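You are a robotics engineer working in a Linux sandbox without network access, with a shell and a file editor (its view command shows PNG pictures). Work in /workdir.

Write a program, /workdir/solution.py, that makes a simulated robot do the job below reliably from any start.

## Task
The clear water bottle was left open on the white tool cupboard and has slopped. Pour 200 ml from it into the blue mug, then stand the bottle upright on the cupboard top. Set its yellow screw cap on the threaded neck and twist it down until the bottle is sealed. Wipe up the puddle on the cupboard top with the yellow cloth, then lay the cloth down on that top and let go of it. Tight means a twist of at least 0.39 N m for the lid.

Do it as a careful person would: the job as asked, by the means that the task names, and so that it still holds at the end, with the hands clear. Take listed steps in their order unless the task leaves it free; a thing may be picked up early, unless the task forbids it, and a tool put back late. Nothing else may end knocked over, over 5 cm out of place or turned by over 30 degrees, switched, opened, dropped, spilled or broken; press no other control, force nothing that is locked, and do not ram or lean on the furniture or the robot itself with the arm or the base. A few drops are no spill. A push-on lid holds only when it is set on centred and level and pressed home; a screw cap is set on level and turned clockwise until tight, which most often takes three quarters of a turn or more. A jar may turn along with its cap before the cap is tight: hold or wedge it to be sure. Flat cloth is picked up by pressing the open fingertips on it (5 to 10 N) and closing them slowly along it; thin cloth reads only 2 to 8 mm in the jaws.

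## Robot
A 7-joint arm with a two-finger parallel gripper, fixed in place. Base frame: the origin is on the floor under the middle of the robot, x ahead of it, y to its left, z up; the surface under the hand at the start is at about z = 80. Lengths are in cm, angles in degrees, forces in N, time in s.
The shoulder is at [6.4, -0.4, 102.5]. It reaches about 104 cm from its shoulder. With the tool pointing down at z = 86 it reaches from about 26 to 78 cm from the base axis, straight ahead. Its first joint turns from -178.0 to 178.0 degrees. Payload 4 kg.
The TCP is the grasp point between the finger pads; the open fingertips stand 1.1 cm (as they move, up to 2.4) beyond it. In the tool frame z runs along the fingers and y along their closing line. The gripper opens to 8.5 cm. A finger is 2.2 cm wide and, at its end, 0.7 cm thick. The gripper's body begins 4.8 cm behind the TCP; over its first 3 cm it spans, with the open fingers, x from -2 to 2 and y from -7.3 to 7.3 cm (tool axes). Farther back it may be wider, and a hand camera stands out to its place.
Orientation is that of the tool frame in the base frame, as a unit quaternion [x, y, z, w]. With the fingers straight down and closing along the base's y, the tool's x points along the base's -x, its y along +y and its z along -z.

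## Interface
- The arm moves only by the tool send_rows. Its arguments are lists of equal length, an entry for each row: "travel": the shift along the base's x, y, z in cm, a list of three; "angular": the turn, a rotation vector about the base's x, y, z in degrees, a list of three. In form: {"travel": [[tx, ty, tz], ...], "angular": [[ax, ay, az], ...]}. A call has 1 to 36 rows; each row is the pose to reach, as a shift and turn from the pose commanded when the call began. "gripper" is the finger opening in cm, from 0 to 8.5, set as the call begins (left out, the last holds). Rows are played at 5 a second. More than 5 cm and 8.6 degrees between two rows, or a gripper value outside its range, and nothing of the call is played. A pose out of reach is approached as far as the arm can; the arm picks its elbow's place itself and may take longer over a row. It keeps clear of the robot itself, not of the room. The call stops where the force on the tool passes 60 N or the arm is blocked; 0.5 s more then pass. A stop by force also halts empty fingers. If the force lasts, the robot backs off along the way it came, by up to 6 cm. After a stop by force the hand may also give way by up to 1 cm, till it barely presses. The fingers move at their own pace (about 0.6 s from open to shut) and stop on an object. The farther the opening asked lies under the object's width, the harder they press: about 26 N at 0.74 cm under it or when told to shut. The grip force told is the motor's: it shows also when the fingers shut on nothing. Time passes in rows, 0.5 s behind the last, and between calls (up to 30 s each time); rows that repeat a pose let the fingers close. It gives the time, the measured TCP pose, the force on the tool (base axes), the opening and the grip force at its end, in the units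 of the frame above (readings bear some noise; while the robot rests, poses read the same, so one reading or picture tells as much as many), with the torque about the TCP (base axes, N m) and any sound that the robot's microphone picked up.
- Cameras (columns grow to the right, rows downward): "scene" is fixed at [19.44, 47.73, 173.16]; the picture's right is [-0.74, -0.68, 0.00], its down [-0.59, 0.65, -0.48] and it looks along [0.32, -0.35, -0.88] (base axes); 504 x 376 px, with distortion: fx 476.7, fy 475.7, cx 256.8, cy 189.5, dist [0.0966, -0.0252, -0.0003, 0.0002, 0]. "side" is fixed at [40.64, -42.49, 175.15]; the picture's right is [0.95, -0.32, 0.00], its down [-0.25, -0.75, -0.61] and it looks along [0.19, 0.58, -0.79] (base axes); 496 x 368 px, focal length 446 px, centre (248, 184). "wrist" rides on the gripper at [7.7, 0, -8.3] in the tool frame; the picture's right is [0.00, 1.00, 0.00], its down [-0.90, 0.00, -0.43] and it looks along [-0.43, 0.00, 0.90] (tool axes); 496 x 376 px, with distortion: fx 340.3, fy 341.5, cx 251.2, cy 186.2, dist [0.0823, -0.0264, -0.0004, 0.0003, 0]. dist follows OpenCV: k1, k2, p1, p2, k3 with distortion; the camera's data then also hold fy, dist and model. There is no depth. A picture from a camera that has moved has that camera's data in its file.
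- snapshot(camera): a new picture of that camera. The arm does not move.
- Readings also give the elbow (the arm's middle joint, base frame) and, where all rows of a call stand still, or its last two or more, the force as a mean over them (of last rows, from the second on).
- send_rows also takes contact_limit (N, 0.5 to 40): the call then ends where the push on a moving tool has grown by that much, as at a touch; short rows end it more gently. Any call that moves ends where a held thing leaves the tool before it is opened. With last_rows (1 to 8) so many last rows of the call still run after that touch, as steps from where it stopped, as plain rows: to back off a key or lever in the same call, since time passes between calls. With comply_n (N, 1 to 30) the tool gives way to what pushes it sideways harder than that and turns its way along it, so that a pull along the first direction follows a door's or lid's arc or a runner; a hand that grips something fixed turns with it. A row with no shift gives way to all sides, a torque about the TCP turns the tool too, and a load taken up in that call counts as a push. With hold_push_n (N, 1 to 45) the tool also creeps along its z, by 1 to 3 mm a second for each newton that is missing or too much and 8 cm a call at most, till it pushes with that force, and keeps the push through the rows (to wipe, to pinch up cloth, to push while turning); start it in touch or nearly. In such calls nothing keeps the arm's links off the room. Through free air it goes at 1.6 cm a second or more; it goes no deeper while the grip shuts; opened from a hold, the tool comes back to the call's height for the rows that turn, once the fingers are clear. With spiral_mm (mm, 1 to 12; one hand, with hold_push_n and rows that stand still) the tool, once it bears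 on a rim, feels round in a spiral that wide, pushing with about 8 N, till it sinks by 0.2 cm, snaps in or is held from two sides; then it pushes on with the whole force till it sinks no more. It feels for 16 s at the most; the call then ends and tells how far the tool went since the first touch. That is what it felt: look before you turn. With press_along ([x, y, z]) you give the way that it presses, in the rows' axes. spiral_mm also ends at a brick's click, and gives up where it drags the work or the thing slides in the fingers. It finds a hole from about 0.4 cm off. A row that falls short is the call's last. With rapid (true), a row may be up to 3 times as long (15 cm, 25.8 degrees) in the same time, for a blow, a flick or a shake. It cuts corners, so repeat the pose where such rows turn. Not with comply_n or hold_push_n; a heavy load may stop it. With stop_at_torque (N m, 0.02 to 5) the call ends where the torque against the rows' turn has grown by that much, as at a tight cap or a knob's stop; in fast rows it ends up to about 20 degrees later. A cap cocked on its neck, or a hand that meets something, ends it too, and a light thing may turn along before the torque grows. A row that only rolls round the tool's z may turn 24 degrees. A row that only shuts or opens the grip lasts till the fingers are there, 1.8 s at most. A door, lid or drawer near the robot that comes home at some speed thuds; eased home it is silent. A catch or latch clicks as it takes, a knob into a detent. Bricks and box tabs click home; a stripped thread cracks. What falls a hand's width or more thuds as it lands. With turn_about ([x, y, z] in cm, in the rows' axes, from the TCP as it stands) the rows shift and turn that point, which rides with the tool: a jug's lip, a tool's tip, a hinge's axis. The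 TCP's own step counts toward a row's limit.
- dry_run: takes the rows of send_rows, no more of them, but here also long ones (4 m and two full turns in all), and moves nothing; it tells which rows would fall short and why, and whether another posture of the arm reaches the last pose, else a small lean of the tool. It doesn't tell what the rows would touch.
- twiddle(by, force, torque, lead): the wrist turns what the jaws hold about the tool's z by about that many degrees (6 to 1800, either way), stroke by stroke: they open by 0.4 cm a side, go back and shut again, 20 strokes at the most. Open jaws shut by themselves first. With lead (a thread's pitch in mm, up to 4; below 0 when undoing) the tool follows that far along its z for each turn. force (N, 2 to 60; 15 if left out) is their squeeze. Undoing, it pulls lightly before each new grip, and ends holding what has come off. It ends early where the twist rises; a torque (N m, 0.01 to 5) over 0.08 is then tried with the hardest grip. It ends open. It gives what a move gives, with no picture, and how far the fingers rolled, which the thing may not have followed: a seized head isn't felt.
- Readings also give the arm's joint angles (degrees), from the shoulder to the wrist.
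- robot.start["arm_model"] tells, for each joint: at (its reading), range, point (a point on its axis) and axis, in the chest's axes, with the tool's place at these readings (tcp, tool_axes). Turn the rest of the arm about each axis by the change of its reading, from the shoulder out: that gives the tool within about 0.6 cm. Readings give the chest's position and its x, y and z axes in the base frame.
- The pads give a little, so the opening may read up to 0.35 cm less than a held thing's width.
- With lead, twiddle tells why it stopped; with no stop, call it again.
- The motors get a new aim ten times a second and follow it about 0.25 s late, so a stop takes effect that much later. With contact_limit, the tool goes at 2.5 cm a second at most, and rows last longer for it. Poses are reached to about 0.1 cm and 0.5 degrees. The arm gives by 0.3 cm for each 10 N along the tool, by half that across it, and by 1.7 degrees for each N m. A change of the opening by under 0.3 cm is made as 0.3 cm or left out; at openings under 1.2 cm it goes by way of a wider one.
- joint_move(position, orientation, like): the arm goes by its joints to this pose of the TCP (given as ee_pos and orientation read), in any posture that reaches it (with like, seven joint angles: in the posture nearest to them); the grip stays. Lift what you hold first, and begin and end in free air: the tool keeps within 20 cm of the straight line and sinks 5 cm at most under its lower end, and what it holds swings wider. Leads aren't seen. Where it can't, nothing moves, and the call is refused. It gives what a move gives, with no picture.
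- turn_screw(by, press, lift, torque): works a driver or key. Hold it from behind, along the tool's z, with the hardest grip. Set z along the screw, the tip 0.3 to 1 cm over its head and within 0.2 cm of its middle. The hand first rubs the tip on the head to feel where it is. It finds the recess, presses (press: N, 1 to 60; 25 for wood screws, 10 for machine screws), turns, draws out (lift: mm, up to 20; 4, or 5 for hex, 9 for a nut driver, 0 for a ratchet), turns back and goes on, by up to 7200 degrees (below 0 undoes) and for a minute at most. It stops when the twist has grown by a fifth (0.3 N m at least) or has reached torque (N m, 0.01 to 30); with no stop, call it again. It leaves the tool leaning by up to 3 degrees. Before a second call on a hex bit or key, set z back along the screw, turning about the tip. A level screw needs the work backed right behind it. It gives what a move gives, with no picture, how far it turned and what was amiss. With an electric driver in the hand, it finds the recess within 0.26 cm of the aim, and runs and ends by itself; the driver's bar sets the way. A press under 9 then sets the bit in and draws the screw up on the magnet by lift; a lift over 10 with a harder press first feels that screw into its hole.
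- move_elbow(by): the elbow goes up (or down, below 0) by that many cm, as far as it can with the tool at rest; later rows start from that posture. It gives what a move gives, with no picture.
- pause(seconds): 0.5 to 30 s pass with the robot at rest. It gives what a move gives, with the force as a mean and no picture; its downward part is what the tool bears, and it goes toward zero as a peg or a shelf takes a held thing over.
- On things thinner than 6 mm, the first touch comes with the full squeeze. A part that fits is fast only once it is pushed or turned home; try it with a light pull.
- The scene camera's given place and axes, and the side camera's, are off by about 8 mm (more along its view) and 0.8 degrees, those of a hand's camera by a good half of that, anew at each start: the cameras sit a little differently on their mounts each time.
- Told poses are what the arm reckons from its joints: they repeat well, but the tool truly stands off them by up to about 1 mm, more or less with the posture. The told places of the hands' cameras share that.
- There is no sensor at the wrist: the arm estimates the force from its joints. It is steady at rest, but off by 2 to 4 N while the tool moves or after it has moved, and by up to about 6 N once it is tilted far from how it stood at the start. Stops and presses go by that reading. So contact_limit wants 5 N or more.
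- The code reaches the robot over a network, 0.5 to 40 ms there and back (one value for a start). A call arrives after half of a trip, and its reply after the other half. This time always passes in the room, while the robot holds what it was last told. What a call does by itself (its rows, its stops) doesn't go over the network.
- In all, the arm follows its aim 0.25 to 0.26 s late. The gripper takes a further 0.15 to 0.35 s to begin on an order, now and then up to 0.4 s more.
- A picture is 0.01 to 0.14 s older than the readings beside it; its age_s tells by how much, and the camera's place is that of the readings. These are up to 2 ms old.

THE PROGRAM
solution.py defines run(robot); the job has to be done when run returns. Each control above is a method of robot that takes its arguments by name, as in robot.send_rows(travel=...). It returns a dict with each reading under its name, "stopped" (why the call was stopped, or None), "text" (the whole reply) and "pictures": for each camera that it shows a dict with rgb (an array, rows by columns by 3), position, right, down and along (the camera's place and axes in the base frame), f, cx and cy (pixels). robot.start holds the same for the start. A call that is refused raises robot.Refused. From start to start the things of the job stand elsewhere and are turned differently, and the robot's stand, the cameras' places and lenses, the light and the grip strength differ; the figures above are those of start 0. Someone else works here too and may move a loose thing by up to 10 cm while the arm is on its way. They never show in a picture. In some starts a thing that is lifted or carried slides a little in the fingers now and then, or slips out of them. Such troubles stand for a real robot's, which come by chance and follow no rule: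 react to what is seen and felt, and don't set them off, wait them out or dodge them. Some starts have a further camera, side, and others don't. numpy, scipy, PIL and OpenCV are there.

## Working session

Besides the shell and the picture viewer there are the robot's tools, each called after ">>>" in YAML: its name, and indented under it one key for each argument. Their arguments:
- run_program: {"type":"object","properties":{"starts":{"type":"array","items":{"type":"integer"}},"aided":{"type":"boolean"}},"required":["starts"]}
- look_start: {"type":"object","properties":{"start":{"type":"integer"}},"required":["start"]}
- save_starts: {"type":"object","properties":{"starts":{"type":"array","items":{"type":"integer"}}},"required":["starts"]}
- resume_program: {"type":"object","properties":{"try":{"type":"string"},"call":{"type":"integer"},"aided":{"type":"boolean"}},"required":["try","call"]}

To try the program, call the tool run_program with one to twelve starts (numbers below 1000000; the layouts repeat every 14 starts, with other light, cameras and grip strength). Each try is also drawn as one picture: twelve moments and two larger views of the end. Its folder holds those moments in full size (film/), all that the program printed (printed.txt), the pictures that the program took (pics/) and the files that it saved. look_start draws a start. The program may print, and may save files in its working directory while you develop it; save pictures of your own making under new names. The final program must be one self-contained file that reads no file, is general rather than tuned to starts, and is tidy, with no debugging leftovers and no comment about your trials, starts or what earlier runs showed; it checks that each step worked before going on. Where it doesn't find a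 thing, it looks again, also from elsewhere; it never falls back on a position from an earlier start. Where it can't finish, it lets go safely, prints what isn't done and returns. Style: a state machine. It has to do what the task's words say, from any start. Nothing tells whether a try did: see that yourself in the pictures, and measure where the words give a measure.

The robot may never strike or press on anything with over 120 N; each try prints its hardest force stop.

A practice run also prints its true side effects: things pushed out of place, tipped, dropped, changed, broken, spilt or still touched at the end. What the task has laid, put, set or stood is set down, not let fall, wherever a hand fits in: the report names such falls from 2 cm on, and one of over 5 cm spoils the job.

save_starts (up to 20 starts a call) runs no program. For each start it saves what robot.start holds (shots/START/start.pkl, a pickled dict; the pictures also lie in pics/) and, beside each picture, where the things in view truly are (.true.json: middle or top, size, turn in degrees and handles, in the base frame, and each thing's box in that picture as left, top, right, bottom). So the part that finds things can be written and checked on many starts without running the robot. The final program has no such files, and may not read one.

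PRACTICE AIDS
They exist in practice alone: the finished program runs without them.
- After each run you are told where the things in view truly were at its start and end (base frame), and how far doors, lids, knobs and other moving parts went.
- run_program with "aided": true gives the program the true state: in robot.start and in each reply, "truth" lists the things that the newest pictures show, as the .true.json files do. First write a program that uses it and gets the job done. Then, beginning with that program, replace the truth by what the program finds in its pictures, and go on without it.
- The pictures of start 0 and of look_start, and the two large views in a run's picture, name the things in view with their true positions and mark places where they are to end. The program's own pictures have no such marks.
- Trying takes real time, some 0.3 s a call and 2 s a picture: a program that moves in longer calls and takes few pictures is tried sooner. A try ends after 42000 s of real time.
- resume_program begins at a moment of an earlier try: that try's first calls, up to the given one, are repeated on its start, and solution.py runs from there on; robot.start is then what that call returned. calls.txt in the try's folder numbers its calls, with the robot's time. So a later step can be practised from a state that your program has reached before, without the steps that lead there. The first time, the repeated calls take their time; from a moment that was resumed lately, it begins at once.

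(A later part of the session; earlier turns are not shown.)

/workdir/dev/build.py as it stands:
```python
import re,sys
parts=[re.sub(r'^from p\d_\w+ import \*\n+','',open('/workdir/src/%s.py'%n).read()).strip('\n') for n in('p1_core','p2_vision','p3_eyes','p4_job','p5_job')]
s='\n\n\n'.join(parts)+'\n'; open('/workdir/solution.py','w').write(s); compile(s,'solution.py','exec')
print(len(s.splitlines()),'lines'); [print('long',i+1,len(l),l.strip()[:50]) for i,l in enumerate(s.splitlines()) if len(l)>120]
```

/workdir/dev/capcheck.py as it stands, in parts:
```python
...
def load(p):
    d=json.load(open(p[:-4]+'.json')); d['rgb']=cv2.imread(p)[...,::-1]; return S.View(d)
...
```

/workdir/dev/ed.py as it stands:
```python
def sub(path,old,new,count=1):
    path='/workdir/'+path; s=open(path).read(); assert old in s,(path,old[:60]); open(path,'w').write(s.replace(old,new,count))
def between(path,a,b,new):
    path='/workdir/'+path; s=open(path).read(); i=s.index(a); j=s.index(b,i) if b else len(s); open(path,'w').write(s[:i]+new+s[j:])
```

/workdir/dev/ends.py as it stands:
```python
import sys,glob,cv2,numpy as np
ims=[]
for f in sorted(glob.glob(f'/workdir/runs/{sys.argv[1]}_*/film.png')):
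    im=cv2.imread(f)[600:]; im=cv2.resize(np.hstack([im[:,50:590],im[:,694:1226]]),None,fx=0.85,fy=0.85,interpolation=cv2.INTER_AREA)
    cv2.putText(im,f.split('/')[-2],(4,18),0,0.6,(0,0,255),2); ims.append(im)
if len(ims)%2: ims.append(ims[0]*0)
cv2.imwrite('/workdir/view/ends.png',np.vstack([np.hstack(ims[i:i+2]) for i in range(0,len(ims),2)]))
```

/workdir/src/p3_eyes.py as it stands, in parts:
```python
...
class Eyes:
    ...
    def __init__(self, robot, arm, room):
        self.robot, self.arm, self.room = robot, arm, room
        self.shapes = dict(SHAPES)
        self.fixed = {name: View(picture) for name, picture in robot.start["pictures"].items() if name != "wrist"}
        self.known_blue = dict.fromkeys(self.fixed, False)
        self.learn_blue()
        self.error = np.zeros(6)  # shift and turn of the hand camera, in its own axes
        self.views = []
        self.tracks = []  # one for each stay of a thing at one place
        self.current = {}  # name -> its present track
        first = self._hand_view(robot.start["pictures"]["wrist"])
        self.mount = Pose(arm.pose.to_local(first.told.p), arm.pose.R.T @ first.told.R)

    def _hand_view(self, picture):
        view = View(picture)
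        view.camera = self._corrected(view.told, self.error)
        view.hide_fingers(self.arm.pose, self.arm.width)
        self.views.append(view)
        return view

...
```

View /workdir/runs/079_start7011/film.png

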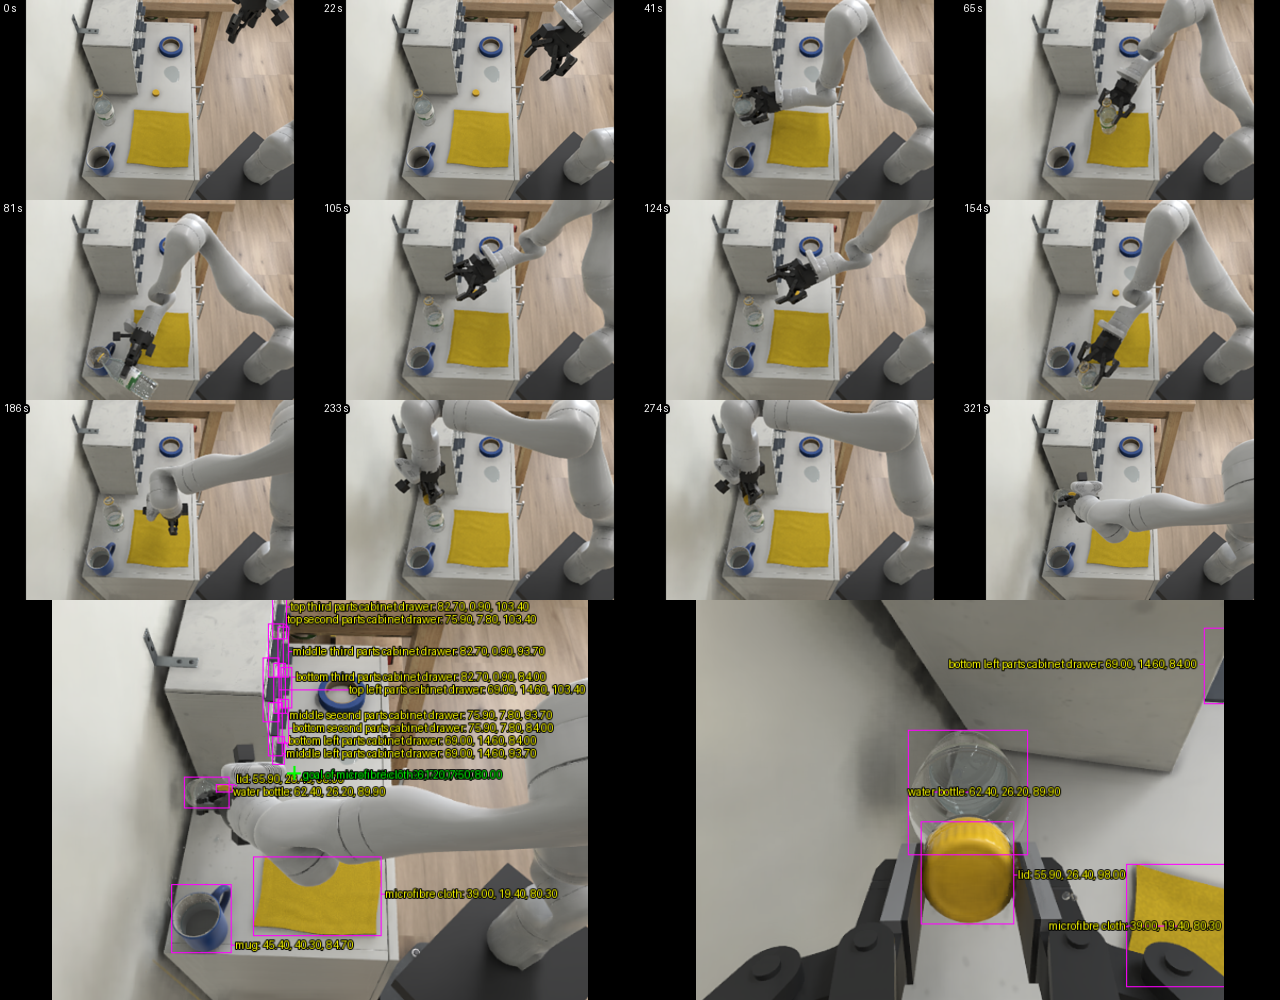

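View /workdir/view/ends.png

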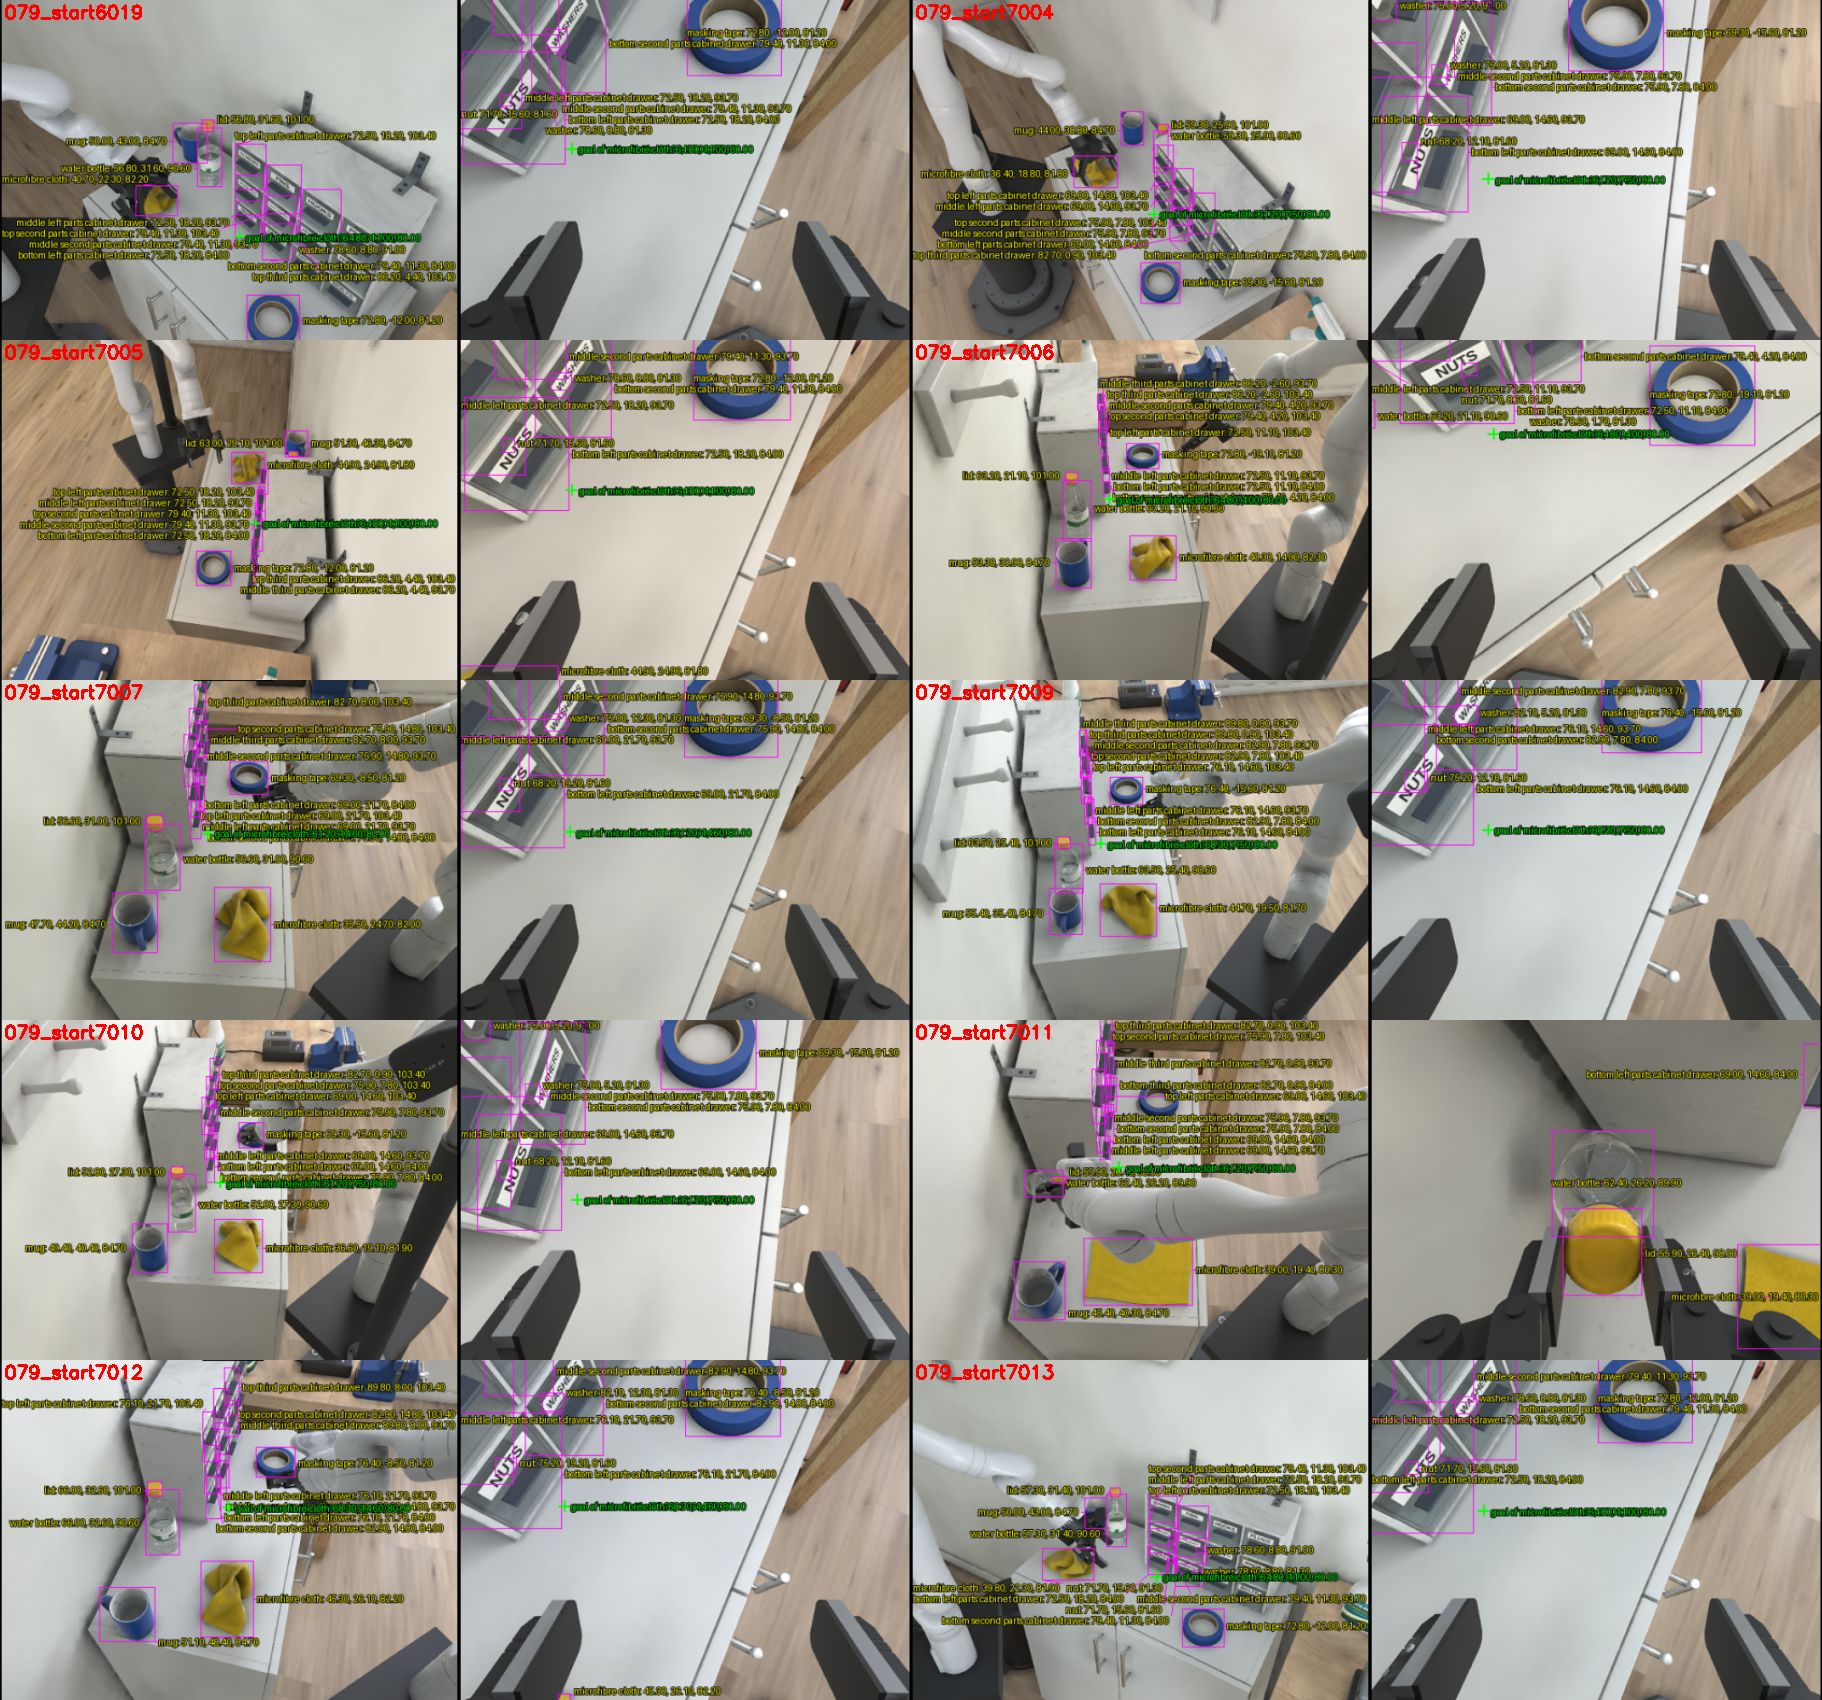

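```bash
cd /workdir && sed -n 160,186p src/p3_eyes.py; grep -n "guess_cupboard\|def .*cupboard\|_cupboard(" src/*.py; grep -n "def survey" -A36 src/p5_job.py; grep -n "^from\|^import" src/p1_core.py; python3 - <<'EOF'
import sys,resource; sys.path.insert(0,'/workdir/dev')
from capcheck import *
m=lambda:resource.getrusage(0).ru_maxrss//1024
print('base',m()); vs=[]
for p in sorted(glob.glob('/workdir/runs/079_start7006/pics/*wrist.png')):
    v=load(p); v.amber; vs.append(v)
print(len(vs),'views',m())
EOF
```

```text
        if patches:
            self.room.outlines["puddle"] = max(patches[0], self.room.outlines.get("puddle", patches[0]), key=area_of)
            view.found["puddle"] = middle_of(patches[0])

    def guess_cupboard(self):
        """Places the cupboard roughly, starting from the cloth on it; False if no picture shows the cloth."""
        views = [*self.fixed.values(), *self.views]
        outlines = [view.on_level(outline, 0.4) for view in views for outline in blobs(view.yellow > 0.5, 400)[:1]]
        outlines = [outline for outline in outlines if 100 < area_of(outline) < 900]
        if not outlines:
            return False
        self.room.outlines["cloth"] = max(outlines, key=area_of)
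        self.room.frame = frame_at(search_furniture(views, middle_of(self.room.outlines["cloth"])))
        return True

    def fit_cupboard(self):
        """Places the cupboard closely, from the hand camera's pictures; gives how well it fits."""
        stages = [(4.0, 1.0, 4.0), (2.0, 0.5, 2.5), (0.9, 0.3, 1.5), (0.7, 0.12, 1.0), (0.7, 0.04, 1.0)]
        place, fit = refine_furniture(self.views, np.array([*self.room.frame.p[:2], self.room.ahead - 90]), stages)
        self.room.frame = frame_at(place)
        return fit

    def renew_fixed(self):
        """Takes new pictures with the fixed cameras."""
        self.fixed = {name: View(self.robot.snapshot(camera=name)["pictures"][name]) for name in self.fixed}

    def learn_blue(self):
src/p3_eyes.py:164:    def guess_cupboard(self):
src/p3_eyes.py:175:    def fit_cupboard(self):
src/p5_job.py:133:        if not eyes.guess_cupboard():
src/p5_job.py:138:            fit = eyes.fit_cupboard()
130:    def survey(self):
131-        """Finds the cupboard and the things on it."""
132-        eyes, room = self.eyes, self.room
133-        if not eyes.guess_cupboard():
134-            return self.look_round
135-        views = []
136-        for u, v, h, *how in ((-21, 7, 6, 50, -10, 70, 0), (3, -6, 0, 44, -35, 68, 0), (-23, 11, 9, 42, -40, 60, -90)):
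137-            views.append(self.look_at(room.point(u, v, h), *how))
138-            fit = eyes.fit_cupboard()
139-        if fit < 0.5:
140-            return self.look_round
141-        for name in ("puddle", "cloth"):
142-            if not any(name in view.found for view in views):
143-                self.search(name)
144-        for name in 2 * ("mug", "bottle", "cap"):
145-            if not eyes.is_sure_of(name):
146-                self.search(name)
147-        eyes.renew_fixed()
148-        eyes.learn_blue()
149-        return self.take_bottle
150-
151-    def look_round(self):
152-        """Takes new pictures, with the hand turned and a little higher."""
153-        arm = self.arm
154-        arm.move(arm.pose.turned(UP, np.copysign(50, arm.joints[6]), arm.pose.p).moved(2 * UP), contact_limit=15)
155-        self.eyes.snap()
156-        self.eyes.renew_fixed()
157-        return self.survey
158-
159-    # ----------------------------------------------------------------- pouring
160-
161-    def take_bottle(self):
162-        if self.to_pour and not self.eyes.is_sure_of("mug"):
163-            self.search("mug")
164-            return self.take_bottle
165-        arm, moves, aimed_at = self.arm, self.moves, self.room.places["bottle"]
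166-        plan = self.need(moves.grasp(), "grasp the bottle")
10:from collections import Counter, namedtuple
11:from contextlib import suppress
12:from functools import cached_property, partial
13:from itertools import product
14:from operator import itemgetter
16:import cv2
17:import numpy as np
18:from scipy.ndimage import map_coordinates
19:from scipy.optimize import least_squares
20:from scipy.spatial.transform import Rotation
base 90
53 views 519
```

```bash
cd /workdir && python3 - <<'EOF'
import sys; sys.path.insert(0,'dev')
from ed import *
sub('src/p3_eyes.py','        self.views = []\n','        self.views = []  # the hand camera\'s last twelve\n')
sub('src/p3_eyes.py','        self.views.append(view)\n','        self.views = [*self.views[-11:], view]\n')
EOF
python3 dev/build.py && diff solution_079.py solution.py; python3 -c "import solution" && cp solution.py solution_080.py
```

```text
2031 lines
774c774
<         self.views = []
---
>         self.views = []  # the hand camera's last twelve
784c784
<         self.views.append(view)
---
>         self.views = [*self.views[-11:], view]
```

>>> run_program:
  starts: [7025,7022,7000,7002]

```text
start 7025: the program ran to its end; ended at 114 s after 75 calls; force stops 0; side effects: water bottle tipped; picture: runs/080_start7025/film.png
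truly, at the start (base frame, cm): water bottle middle [58.9, 29.6, 90.6], turned 167.0 degrees; mug middle [45.4, 40.3, 84.7], turned -76.0 degrees; tool cupboard top top [61.2, 7.5, 80.0], turned -45.0 degrees; microfibre cloth middle [39.0, 19.4, 80.3], its own corners [[55.3, 19.2, 80.5], [39.9, 35.4, 80.3], [23.4, 19.9, 80.4], [38.9, 3.7, 80.3]], 100% lying open; top left parts cabinet drawer middle [69.0, 14.6, 103.4], slid to 0.0 (shut 0.0, open 12.5); middle left parts cabinet drawer middle [69.0, 14.6, 93.7], slid to 0.0 (shut 0.0, open 12.5)
truly, at the end (base frame, cm): water bottle middle [19.6, 37.6, 3.1], turned 134.0 degrees; mug middle [45.4, 40.3, 84.7], turned -76.0 degrees; tool cupboard top top [61.2, 7.5, 80.0], turned -45.0 degrees; microfibre cloth middle [39.0, 19.4, 80.3], its own corners [[55.3, 19.2, 80.5], [39.9, 35.4, 80.3], [23.4, 19.9, 80.4], [38.9, 3.7, 80.3]], 100% lying open; top left parts cabinet drawer middle [69.0, 14.6, 103.4], slid to 0.0 (shut 0.0, open 12.5); top second parts cabinet drawer middle [75.9, 7.8, 103.4], slid to 0.0 (shut 0.0, open 12.5); top third parts cabinet drawer middle [82.7, 0.9, 103.4], slid to 0.0 (shut 0.0, open 12.5)
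truly, parts that move: top left parts cabinet drawer slides from 0 (shut) to 125 (open) mm: 0 at the start, 0 to 0 on the way, 0 at the end; middle left parts cabinet drawer slides from 0 (shut) to 125 (open) mm: 0 at the start, 0 to 0 on the way, 0 at the end; top second parts cabinet drawer slides from 0 (shut) to 125 (open) mm: 0 at the start, 0 to 0 on the way, 0 at the end; middle second parts cabinet drawer slides from 0 (shut) to 125 (open) mm: 0 at the start, 0 to 0 on the way, 0 at the end; top third parts cabinet drawer slides from 0 (shut) to 125 (open) mm: 0 at the start, 0 to 0 on the way, 0 at the end; bottom left parts cabinet drawer slides from 0 (shut) to 125 (open) mm: 0 at the start, 0 to 0 on the way, 0 at the end; middle third parts cabinet drawer slides from 0 (shut) to 125 (open) mm: 0 at the start, 0 to 0 on the way, 0 at the end; bottom second parts cabinet drawer slides from 0 (shut) to 125 (open) mm: 0 at the start, 0 to 0 on the way, 0 at the end
Stopped: the bottle is nowhere to be seen.
Not done: pour the water, stand the bottle up, seal the bottle, wipe up the puddle, lay the cloth down.

start 7022: the program ran to its end; ended at 435 s after 249 calls; force stops 0; side effects: none; picture: runs/080_start7022/film.png
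truly, at the start (base frame, cm): water bottle middle [53.9, 62.9, 90.6], turned 49.0 degrees; mug middle [29.5, 62.6, 84.7], turned 140.0 degrees; tool cupboard top top [63.0, 48.6, 80.0], turned 0.0 degrees; microfibre cloth middle [38.8, 41.3, 80.3], its own corners [[50.6, 52.7, 80.5], [28.2, 53.2, 80.3], [27.5, 30.6, 80.4], [49.9, 30.1, 80.3]], 100% lying open
truly, at the end (base frame, cm): water bottle middle [48.5, 60.5, 90.6], turned -117.0 degrees; mug middle [29.5, 62.6, 84.7], turned 140.0 degrees; tool cupboard top top [63.0, 48.6, 80.0], turned 0.0 degrees; microfibre cloth middle [36.6, 41.3, 82.1], its own corners [[41.9, 43.8, 80.4], [33.5, 44.1, 80.5], [30.3, 38.9, 80.3], [41.0, 38.7, 80.6]], 28% lying open; top left parts cabinet drawer middle [63.5, 59.1, 103.4], slid to 0.0 (shut 0.0, open 12.5); masking tape middle [85.0, 38.0, 81.2], turned 180.0 degrees; middle left parts cabinet drawer middle [63.5, 59.1, 93.7], slid to 0.0 (shut 0.0, open 12.5); top second parts cabinet drawer middle [73.2, 59.1, 103.4], slid to 0.0 (shut 0.0, open 12.5); middle second parts cabinet drawer middle [73.2, 59.1, 93.7], slid to 0.0 (shut 0.0, open 12.5); nut middle [64.7, 56.7, 81.6], turned -65.0 degrees; lid middle [48.5, 60.5, 101.0], turned 143.0 degrees; bottom left parts cabinet drawer middle [63.5, 59.1, 84.0], slid to 0.0 (shut 0.0, open 12.5); top third parts cabinet drawer middle [82.9, 59.1, 103.4], slid to 0.0 (shut 0.0, open 12.5); washer middle [74.4, 56.7, 81.3], turned -65.0 degrees; bottom second parts cabinet drawer middle [73.2, 59.1, 84.0], slid to 0.0 (shut 0.0, open 12.5); middle third parts cabinet drawer middle [82.9, 59.1, 93.7], slid to 0.0 (shut 0.0, open 12.5)
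truly, parts that move: top left parts cabinet drawer slides from 0 (shut) to 125 (open) mm: 0 at the start, 0 to 0 on the way, 0 at the end; middle left parts cabinet drawer slides from 0 (shut) to 125 (open) mm: 0 at the start, 0 to 0 on the way, 0 at the end; top second parts cabinet drawer slides from 0 (shut) to 125 (open) mm: 0 at the start, 0 to 0 on the way, 0 at the end; middle second parts cabinet drawer slides from 0 (shut) to 125 (open) mm: 0 at the start, 0 to 0 on the way, 0 at the end; bottom left parts cabinet drawer slides from 0 (shut) to 125 (open) mm: 0 at the start, 0 to 0 on the way, 0 at the end; top third parts cabinet drawer slides from 0 (shut) to 125 (open) mm: 0 at the start, 0 to 0 on the way, 0 at the end; bottom second parts cabinet drawer slides from 0 (shut) to 125 (open) mm: 0 at the start, 0 to 0 on the way, 0 at the end; middle third parts cabinet drawer slides from 0 (shut) to 125 (open) mm: 0 at the start, 0 to 0 on the way, 0 at the end
The mug holds 203 ml.
The cap took a twist of 0.73 N m.
The job is done.

start 7000: the program ran to its end; ended at 427 s after 239 calls; force stops 0; side effects: none; picture: runs/080_start7000/film.png
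truly, at the start (base frame, cm): water bottle middle [65.1, 31.9, 90.6], turned 70.0 degrees; mug middle [52.3, 46.0, 84.7], turned -53.0 degrees; tool cupboard top top [64.8, 11.0, 80.0], turned -45.0 degrees; microfibre cloth middle [42.5, 23.0, 80.3], its own corners [[58.9, 22.7, 80.5], [43.4, 38.9, 80.3], [27.0, 23.4, 80.4], [42.4, 7.2, 80.3]], 100% lying open; top left parts cabinet drawer middle [72.5, 18.2, 103.4], slid to 0.0 (shut 0.0, open 12.5); lid middle [58.7, 10.6, 80.6], turned 135.0 degrees; nut middle [71.7, 15.6, 91.3], turned -110.0 degrees; middle left parts cabinet drawer middle [72.5, 18.2, 93.7], slid to 0.0 (shut 0.0, open 12.5); top second parts cabinet drawer middle [79.4, 11.3, 103.4], slid to 0.0 (shut 0.0, open 12.5)
truly, at the end (base frame, cm): water bottle middle [63.4, 28.3, 90.6], turned -146.0 degrees; mug middle [52.3, 46.0, 84.7], turned -53.0 degrees; tool cupboard top top [64.8, 11.0, 80.0], turned -45.0 degrees; microfibre cloth middle [39.8, 22.2, 81.9], its own corners [[45.2, 23.1, 80.3], [36.2, 25.3, 80.6], [29.8, 25.7, 80.3], [40.0, 16.2, 80.5]], 31% lying open; top left parts cabinet drawer middle [72.5, 18.2, 103.4], slid to 0.0 (shut 0.0, open 12.5); nut middle [71.7, 15.6, 91.3], turned -110.0 degrees; lid middle [63.4, 28.3, 101.0], turned 118.0 degrees; middle left parts cabinet drawer middle [72.5, 18.2, 93.7], slid to 0.0 (shut 0.0, open 12.5); top second parts cabinet drawer middle [79.4, 11.3, 103.4], slid to 0.0 (shut 0.0, open 12.5); middle second parts cabinet drawer middle [79.4, 11.3, 93.7], slid to 0.0 (shut 0.0, open 12.5); nut middle [71.7, 15.6, 81.6], turned -110.0 degrees; bottom left parts cabinet drawer middle [72.5, 18.2, 84.0], slid to 0.0 (shut 0.0, open 12.5); masking tape middle [72.8,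 -12.0, 81.2], turned 135.0 degrees; bottom second parts cabinet drawer middle [79.4, 11.3, 84.0], slid to 0.0 (shut 0.0, open 12.5); washer middle [78.6, 8.8, 81.3], turned -110.0 degrees; top third parts cabinet drawer middle [86.2, 4.4, 103.4], slid to 0.0 (shut 0.0, open 12.5)
truly, parts that move: top left parts cabinet drawer slides from 0 (shut) to 125 (open) mm: 0 at the start, 0 to 0 on the way, 0 at the end; middle left parts cabinet drawer slides from 0 (shut) to 125 (open) mm: 0 at the start, 0 to 0 on the way, 0 at the end; top second parts cabinet drawer slides from 0 (shut) to 125 (open) mm: 0 at the start, 0 to 0 on the way, 0 at the end; middle second parts cabinet drawer slides from 0 (shut) to 125 (open) mm: 0 at the start, 0 to 0 on the way, 0 at the end; top third parts cabinet drawer slides from 0 (shut) to 125 (open) mm: 0 at the start, 0 to 0 on the way, 0 at the end; bottom left parts cabinet drawer slides from 0 (shut) to 125 (open) mm: 0 at the start, 0 to 0 on the way, 0 at the end; middle third parts cabinet drawer slides from 0 (shut) to 125 (open) mm: 0 at the start, 0 to 0 on the way, 0 at the end; bottom second parts cabinet drawer slides from 0 (shut) to 125 (open) mm: 0 at the start, 0 to 0 on the way, 0 at the end
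The mug holds 201 ml.
The cap took a twist of 0.57 N m.
The job is done.

start 7002: the program ran to its end; ended at 483 s after 283 calls; force stops 0; side effects: none; picture: runs/080_start7002/film.png
truly, at the start (base frame, cm): water bottle middle [88.0, 18.0, 90.6], turned 70.0 degrees; mug middle [73.5, 34.3, 84.7], turned -71.0 degrees; tool cupboard top top [86.0, 4.0, 80.0], turned -45.0 degrees; microfibre cloth middle [63.7, 15.9, 80.3], its own corners [[80.1, 15.7, 80.5], [64.6, 31.9, 80.3], [48.2, 16.3, 80.4], [63.6, 0.1, 80.3]], 100% lying open
truly, at the end (base frame, cm): water bottle middle [83.8, 22.8, 90.6], turned -89.0 degrees; mug middle [73.5, 34.3, 84.7], turned -71.0 degrees; tool cupboard top top [86.0, 4.0, 80.0], turned -45.0 degrees; microfibre cloth middle [62.6, 16.1, 81.4], its own corners [[67.3, 15.0, 80.2], [63.4, 21.4, 80.3], [51.5, 19.9, 80.5], [59.4, 7.2, 80.3]], 44% lying open; masking tape middle [94.0, -19.1, 81.2], turned 135.0 degrees; top left parts cabinet drawer middle [93.7, 11.1, 103.4], slid to 0.0 (shut 0.0, open 12.5); middle left parts cabinet drawer middle [93.7, 11.1, 93.7], slid to 0.0 (shut 0.0, open 12.5); top second parts cabinet drawer middle [100.6, 4.2, 103.4], slid to 0.0 (shut 0.0, open 12.5); middle second parts cabinet drawer middle [100.6, 4.2, 93.7], slid to 0.0 (shut 0.0, open 12.5); nut middle [92.9, 8.6, 81.6], turned -110.0 degrees; lid middle [83.8, 22.8, 101.0], turned 115.0 degrees; bottom left parts cabinet drawer middle [93.7, 11.1, 84.0], slid to 0.0 (shut 0.0, open 12.5); top third parts cabinet drawer middle [107.5, -2.6, 103.4], slid to 0.0 (shut 0.0, open 12.5); washer middle [99.8, 1.7, 81.3], turned -110.0 degrees; bottom second parts cabinet drawer middle [100.6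, 4.2, 84.0], slid to 0.0 (shut 0.0, open 12.5); middle third parts cabinet drawer middle [107.5, -2.6, 93.7], slid to 0.0 (shut 0.0, open 12.5)
truly, parts that move: top left parts cabinet drawer slides from 0 (shut) to 125 (open) mm: 0 at the start, 0 to 0 on the way, 0 at the end; middle left parts cabinet drawer slides from 0 (shut) to 125 (open) mm: 0 at the start, 0 to 0 on the way, 0 at the end; top second parts cabinet drawer slides from 0 (shut) to 125 (open) mm: 0 at the start, 0 to 0 on the way, 0 at the end; middle second parts cabinet drawer slides from 0 (shut) to 125 (open) mm: 0 at the start, 0 to 0 on the way, 0 at the end; top third parts cabinet drawer slides from 0 (shut) to 125 (open) mm: 0 at the start, 0 to 0 on the way, 0 at the end; bottom left parts cabinet drawer slides from 0 (shut) to 125 (open) mm: 0 at the start, 0 to 0 on the way, 0 at the end; middle third parts cabinet drawer slides from 0 (shut) to 125 (open) mm: 0 at the start, 0 to 0 on the way, 0 at the end; bottom second parts cabinet drawer slides from 0 (shut) to 125 (open) mm: 0 at the start, 0 to 0 on the way, 0 at the end
The mug holds 199 ml.
The cap took a twist of 0.51 N m.
The job is done.
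```

```bash
cd /workdir; sed -n 15,60p runs/080_start7025/calls.txt | tr '\n' ';'; ls runs/080_start7025/pics/*.png | xargs -n1 basename | tr '\n' ' '; sed -n 161,262p src/p5_job.py; python3 dev/ends.py 080; ls -ld --time-style=full-iso runs/080_*; python3 - <<'EOF'
import glob,cv2,numpy as np
ps=sorted(glob.glob('/workdir/runs/080_start7025/pics/*.png'))[7:23]; ims=[]
for p in ps:
    im=cv2.resize(cv2.imread(p),(400,300)); cv2.putText(im,p.split('/')[-1][:-4],(4,16),0,0.55,(0,0,255),2); ims.append(im)
while len(ims)%4: ims.append(ims[0]*0)
cv2.imwrite('/workdir/view/f.png',np.vstack([np.hstack(ims[i:i+4]) for i in range(0,len(ims),4)]))
EOF
```

```text
15 29.7 s joint_move;16 32.0 s joint_move;17 32.0 s snapshot;18 33.7 s send_rows;19 35.5 s send_rows;20 38.1 s send_rows;21 39.0 s send_rows;22 39.1 s snapshot;23 40.7 s send_rows;24 40.7 s snapshot;25 42.8 s send_rows;26 42.8 s snapshot;27 44.6 s send_rows;28 44.6 s snapshot;29 46.4 s send_rows;30 46.5 s snapshot;31 48.2 s send_rows;32 48.3 s snapshot;33 50.2 s send_rows;34 50.2 s snapshot;35 54.9 s send_rows;36 55.0 s snapshot;37 55.1 s snapshot;38 55.1 s snapshot;39 56.7 s send_rows;40 57.8 s pause;41 58.8 s pause;42 59.9 s pause;43 60.9 s pause;44 61.8 s send_rows;45 62.8 s pause;46 63.9 s pause;47 64.9 s pause;48 65.9 s pause;49 66.9 s send_rows;50 67.9 s pause;51 69.0 s pause;52 70.0 s pause;53 72.3 s send_rows;54 76.5 s send_rows;55 76.5 s snapshot;56 78.2 s send_rows;57 79.3 s send_rows;58 80.4 s send_rows;59 82.2 s send_rows;60 84.8 s send_rows;000_scene.png 000_side.png 000_wrist.png 003_wrist.png 005_wrist.png 008_wrist.png 010_wrist.png 011_scene.png 012_side.png 022_wrist.png 028_wrist.png 030_wrist.png 032_wrist.png 035_wrist.png 037_wrist.png 039_wrist.png 042_wrist.png 044_wrist.png 045_scene.png 046_side.png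 066_wrist.png 074_wrist.png 078_wrist.png 080_wrist.png 082_wrist.png 085_wrist.png 088_wrist.png 090_wrist.png     def take_bottle(self):
        if self.to_pour and not self.eyes.is_sure_of("mug"):
            self.search("mug")
            return self.take_bottle
        arm, moves, aimed_at = self.arm, self.moves, self.room.places["bottle"]
        plan = self.need(moves.grasp(), "grasp the bottle")
        moves.grip_pitch, opening = plan.detail
        moves.grip_height = GRASP_HEIGHT
        self.travel(plan, opening)
        shift = self.last_look("bottle", aimed_at)
        if shift is None:
            return self.take_bottle
        leaning = self.room.bottle_may_lean()
        if leaning:
            shift += 0.7 * unit(self.room.place_of("cloth") - aimed_at)
        grasp = plan.path[-1].moved(shift)
        arm.move(grasp.backed(5.5))
        arm.move(grasp, grasp, step=1.2)
        arm.grip(5.3, rows=5)
        if not 5.45 < arm.width < 6.4:
            self.leave_bottle()
            return self.take_bottle
        self.held, self.home = "bottle", grasp
        self.eyes.forget("bottle")
        lifted = grasp.moved(CARRY_HEIGHT * UP)
        if not (self.carry([lifted]) and self.carry([lifted.backed(5.5)])):
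            return self.save_bottle
        return self.pour if self.to_pour and not leaning else self.stand_bottle

    def holds_bottle(self):
        """Whether the bottle is still in the fingers and has not slid far down; notes how far it has."""
        arm, moves = self.arm, self.moves
        if arm.width < 5.45:
            return False
        height = self.eyes.height_of_grip(arm.pose.R @ pointing(0, moves.grip_pitch).T @ pointing(0, 0),
                                          moves.grip_height)
        if height is None or height < moves.grip_height + 1.1:
            return True
        moves.grip_height = height
        return False

    def carry(self, poses):
        """Moves the bottle gently, a short leg at a time; False as soon as it has slipped."""
        rows = through([self.arm.pose, *poses], 1.2)
        for leg in np.array_split(np.arange(len(rows)), int(np.ceil(len(rows) / 7))):
            self.arm.play([rows[i] for i in leg])
            if not self.holds_bottle():
                return False
        return True

    def save_bottle(self):
        """A bottle that has slid is stood down, to be taken anew. On the cloth's edge it could topple,
        so from near there it is first carried clear, if the fingers still have it by its body."""
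        arm, height = self.arm, self.moves.grip_height
        if arm.width > 5.45:
            if height < GRASP_HEIGHT + 2.6 and self.room.on_cloth(arm.pose.p, 5.4):
                arm.move(arm.pose.raised_to(height + CARRY_HEIGHT), step=1.0)
                return self.stand_bottle
            self.set_down(GRASP_HEIGHT)
        self.leave_bottle()
        return self.take_bottle

    def leave_bottle(self):
        arm = self.arm
        arm.grip(8.5)
        self.held = None
        self.eyes.forget("bottle")
        self.room.places["bottle"] = at_height(arm.pose.p, 0)
        arm.move(arm.pose.backed(6), arm.pose.backed(9).moved(11 * UP), step=2.0)
        self.find("bottle")

    def pour(self):
        arm = self.arm
        way, heading, side = self.need(self.moves.pour(), "pour").detail
        if not self.carry(way):
            return self.save_bottle
        pose_at, tilt = partial(self.moves.pour_pose, heading, side), self.flow.safe_tilt
        arm.play([pose_at(angle) for angle in np.linspace(0, tilt, 20)])
        if self.holds_bottle():
            if self.visits["pour"] > 4 or not self.eyes.mug_has_moved():
                tilt = self.meter_out(self.flow, pose_at, tilt)
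                self.in_mug += self.flow.poured
            self.to_pour = False
        arm.play([pose_at(angle) for angle in np.linspace(tilt, 0, 18)])
        return self.stand_bottle if self.holds_bottle() else self.save_bottle

    def meter_out(self, flow, pose_at, tilt):
        """Tips the bottle in a few steps, weighing it between them; gives the tilt it ends at.

        A large pour cannot be reckoned closely, so it is aimed a little short."""
        arm, upright = self.arm, pose_at(0).R.T @ UP
        wanted = np.interp(TARGET_ML - self.in_mug, [0, 30, TARGET_ML], [0, 30, 0.87 * TARGET_ML])

        def true_tilt():
            return np.degrees(np.arccos((arm.pose.R @ upright)[2]))

        def turn(tilts, rows):
            arm.play([pose_at(angle) for angle in tilts])
            flow.turned(rows, true_tilt(), arm.time)
            return tilts[-1]

        flow.time, flow.tilt, weighings = arm.time, tilt, self.WEIGHINGS
drwxr-xr-x 4 agent agent 4096 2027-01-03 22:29:18.039525287 +0000 runs/080_start7000
drwxr-xr-x 4 agent agent 4096 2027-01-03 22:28:50.815524138 +0000 runs/080_start7002
drwxr-xr-x 4 agent agent 4096 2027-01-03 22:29:10.607524973 +0000 runs/080_start7022
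drwxr-xr-x 4 agent agent 4096 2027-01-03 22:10:16.763477150 +0000 runs/080_start7025
```

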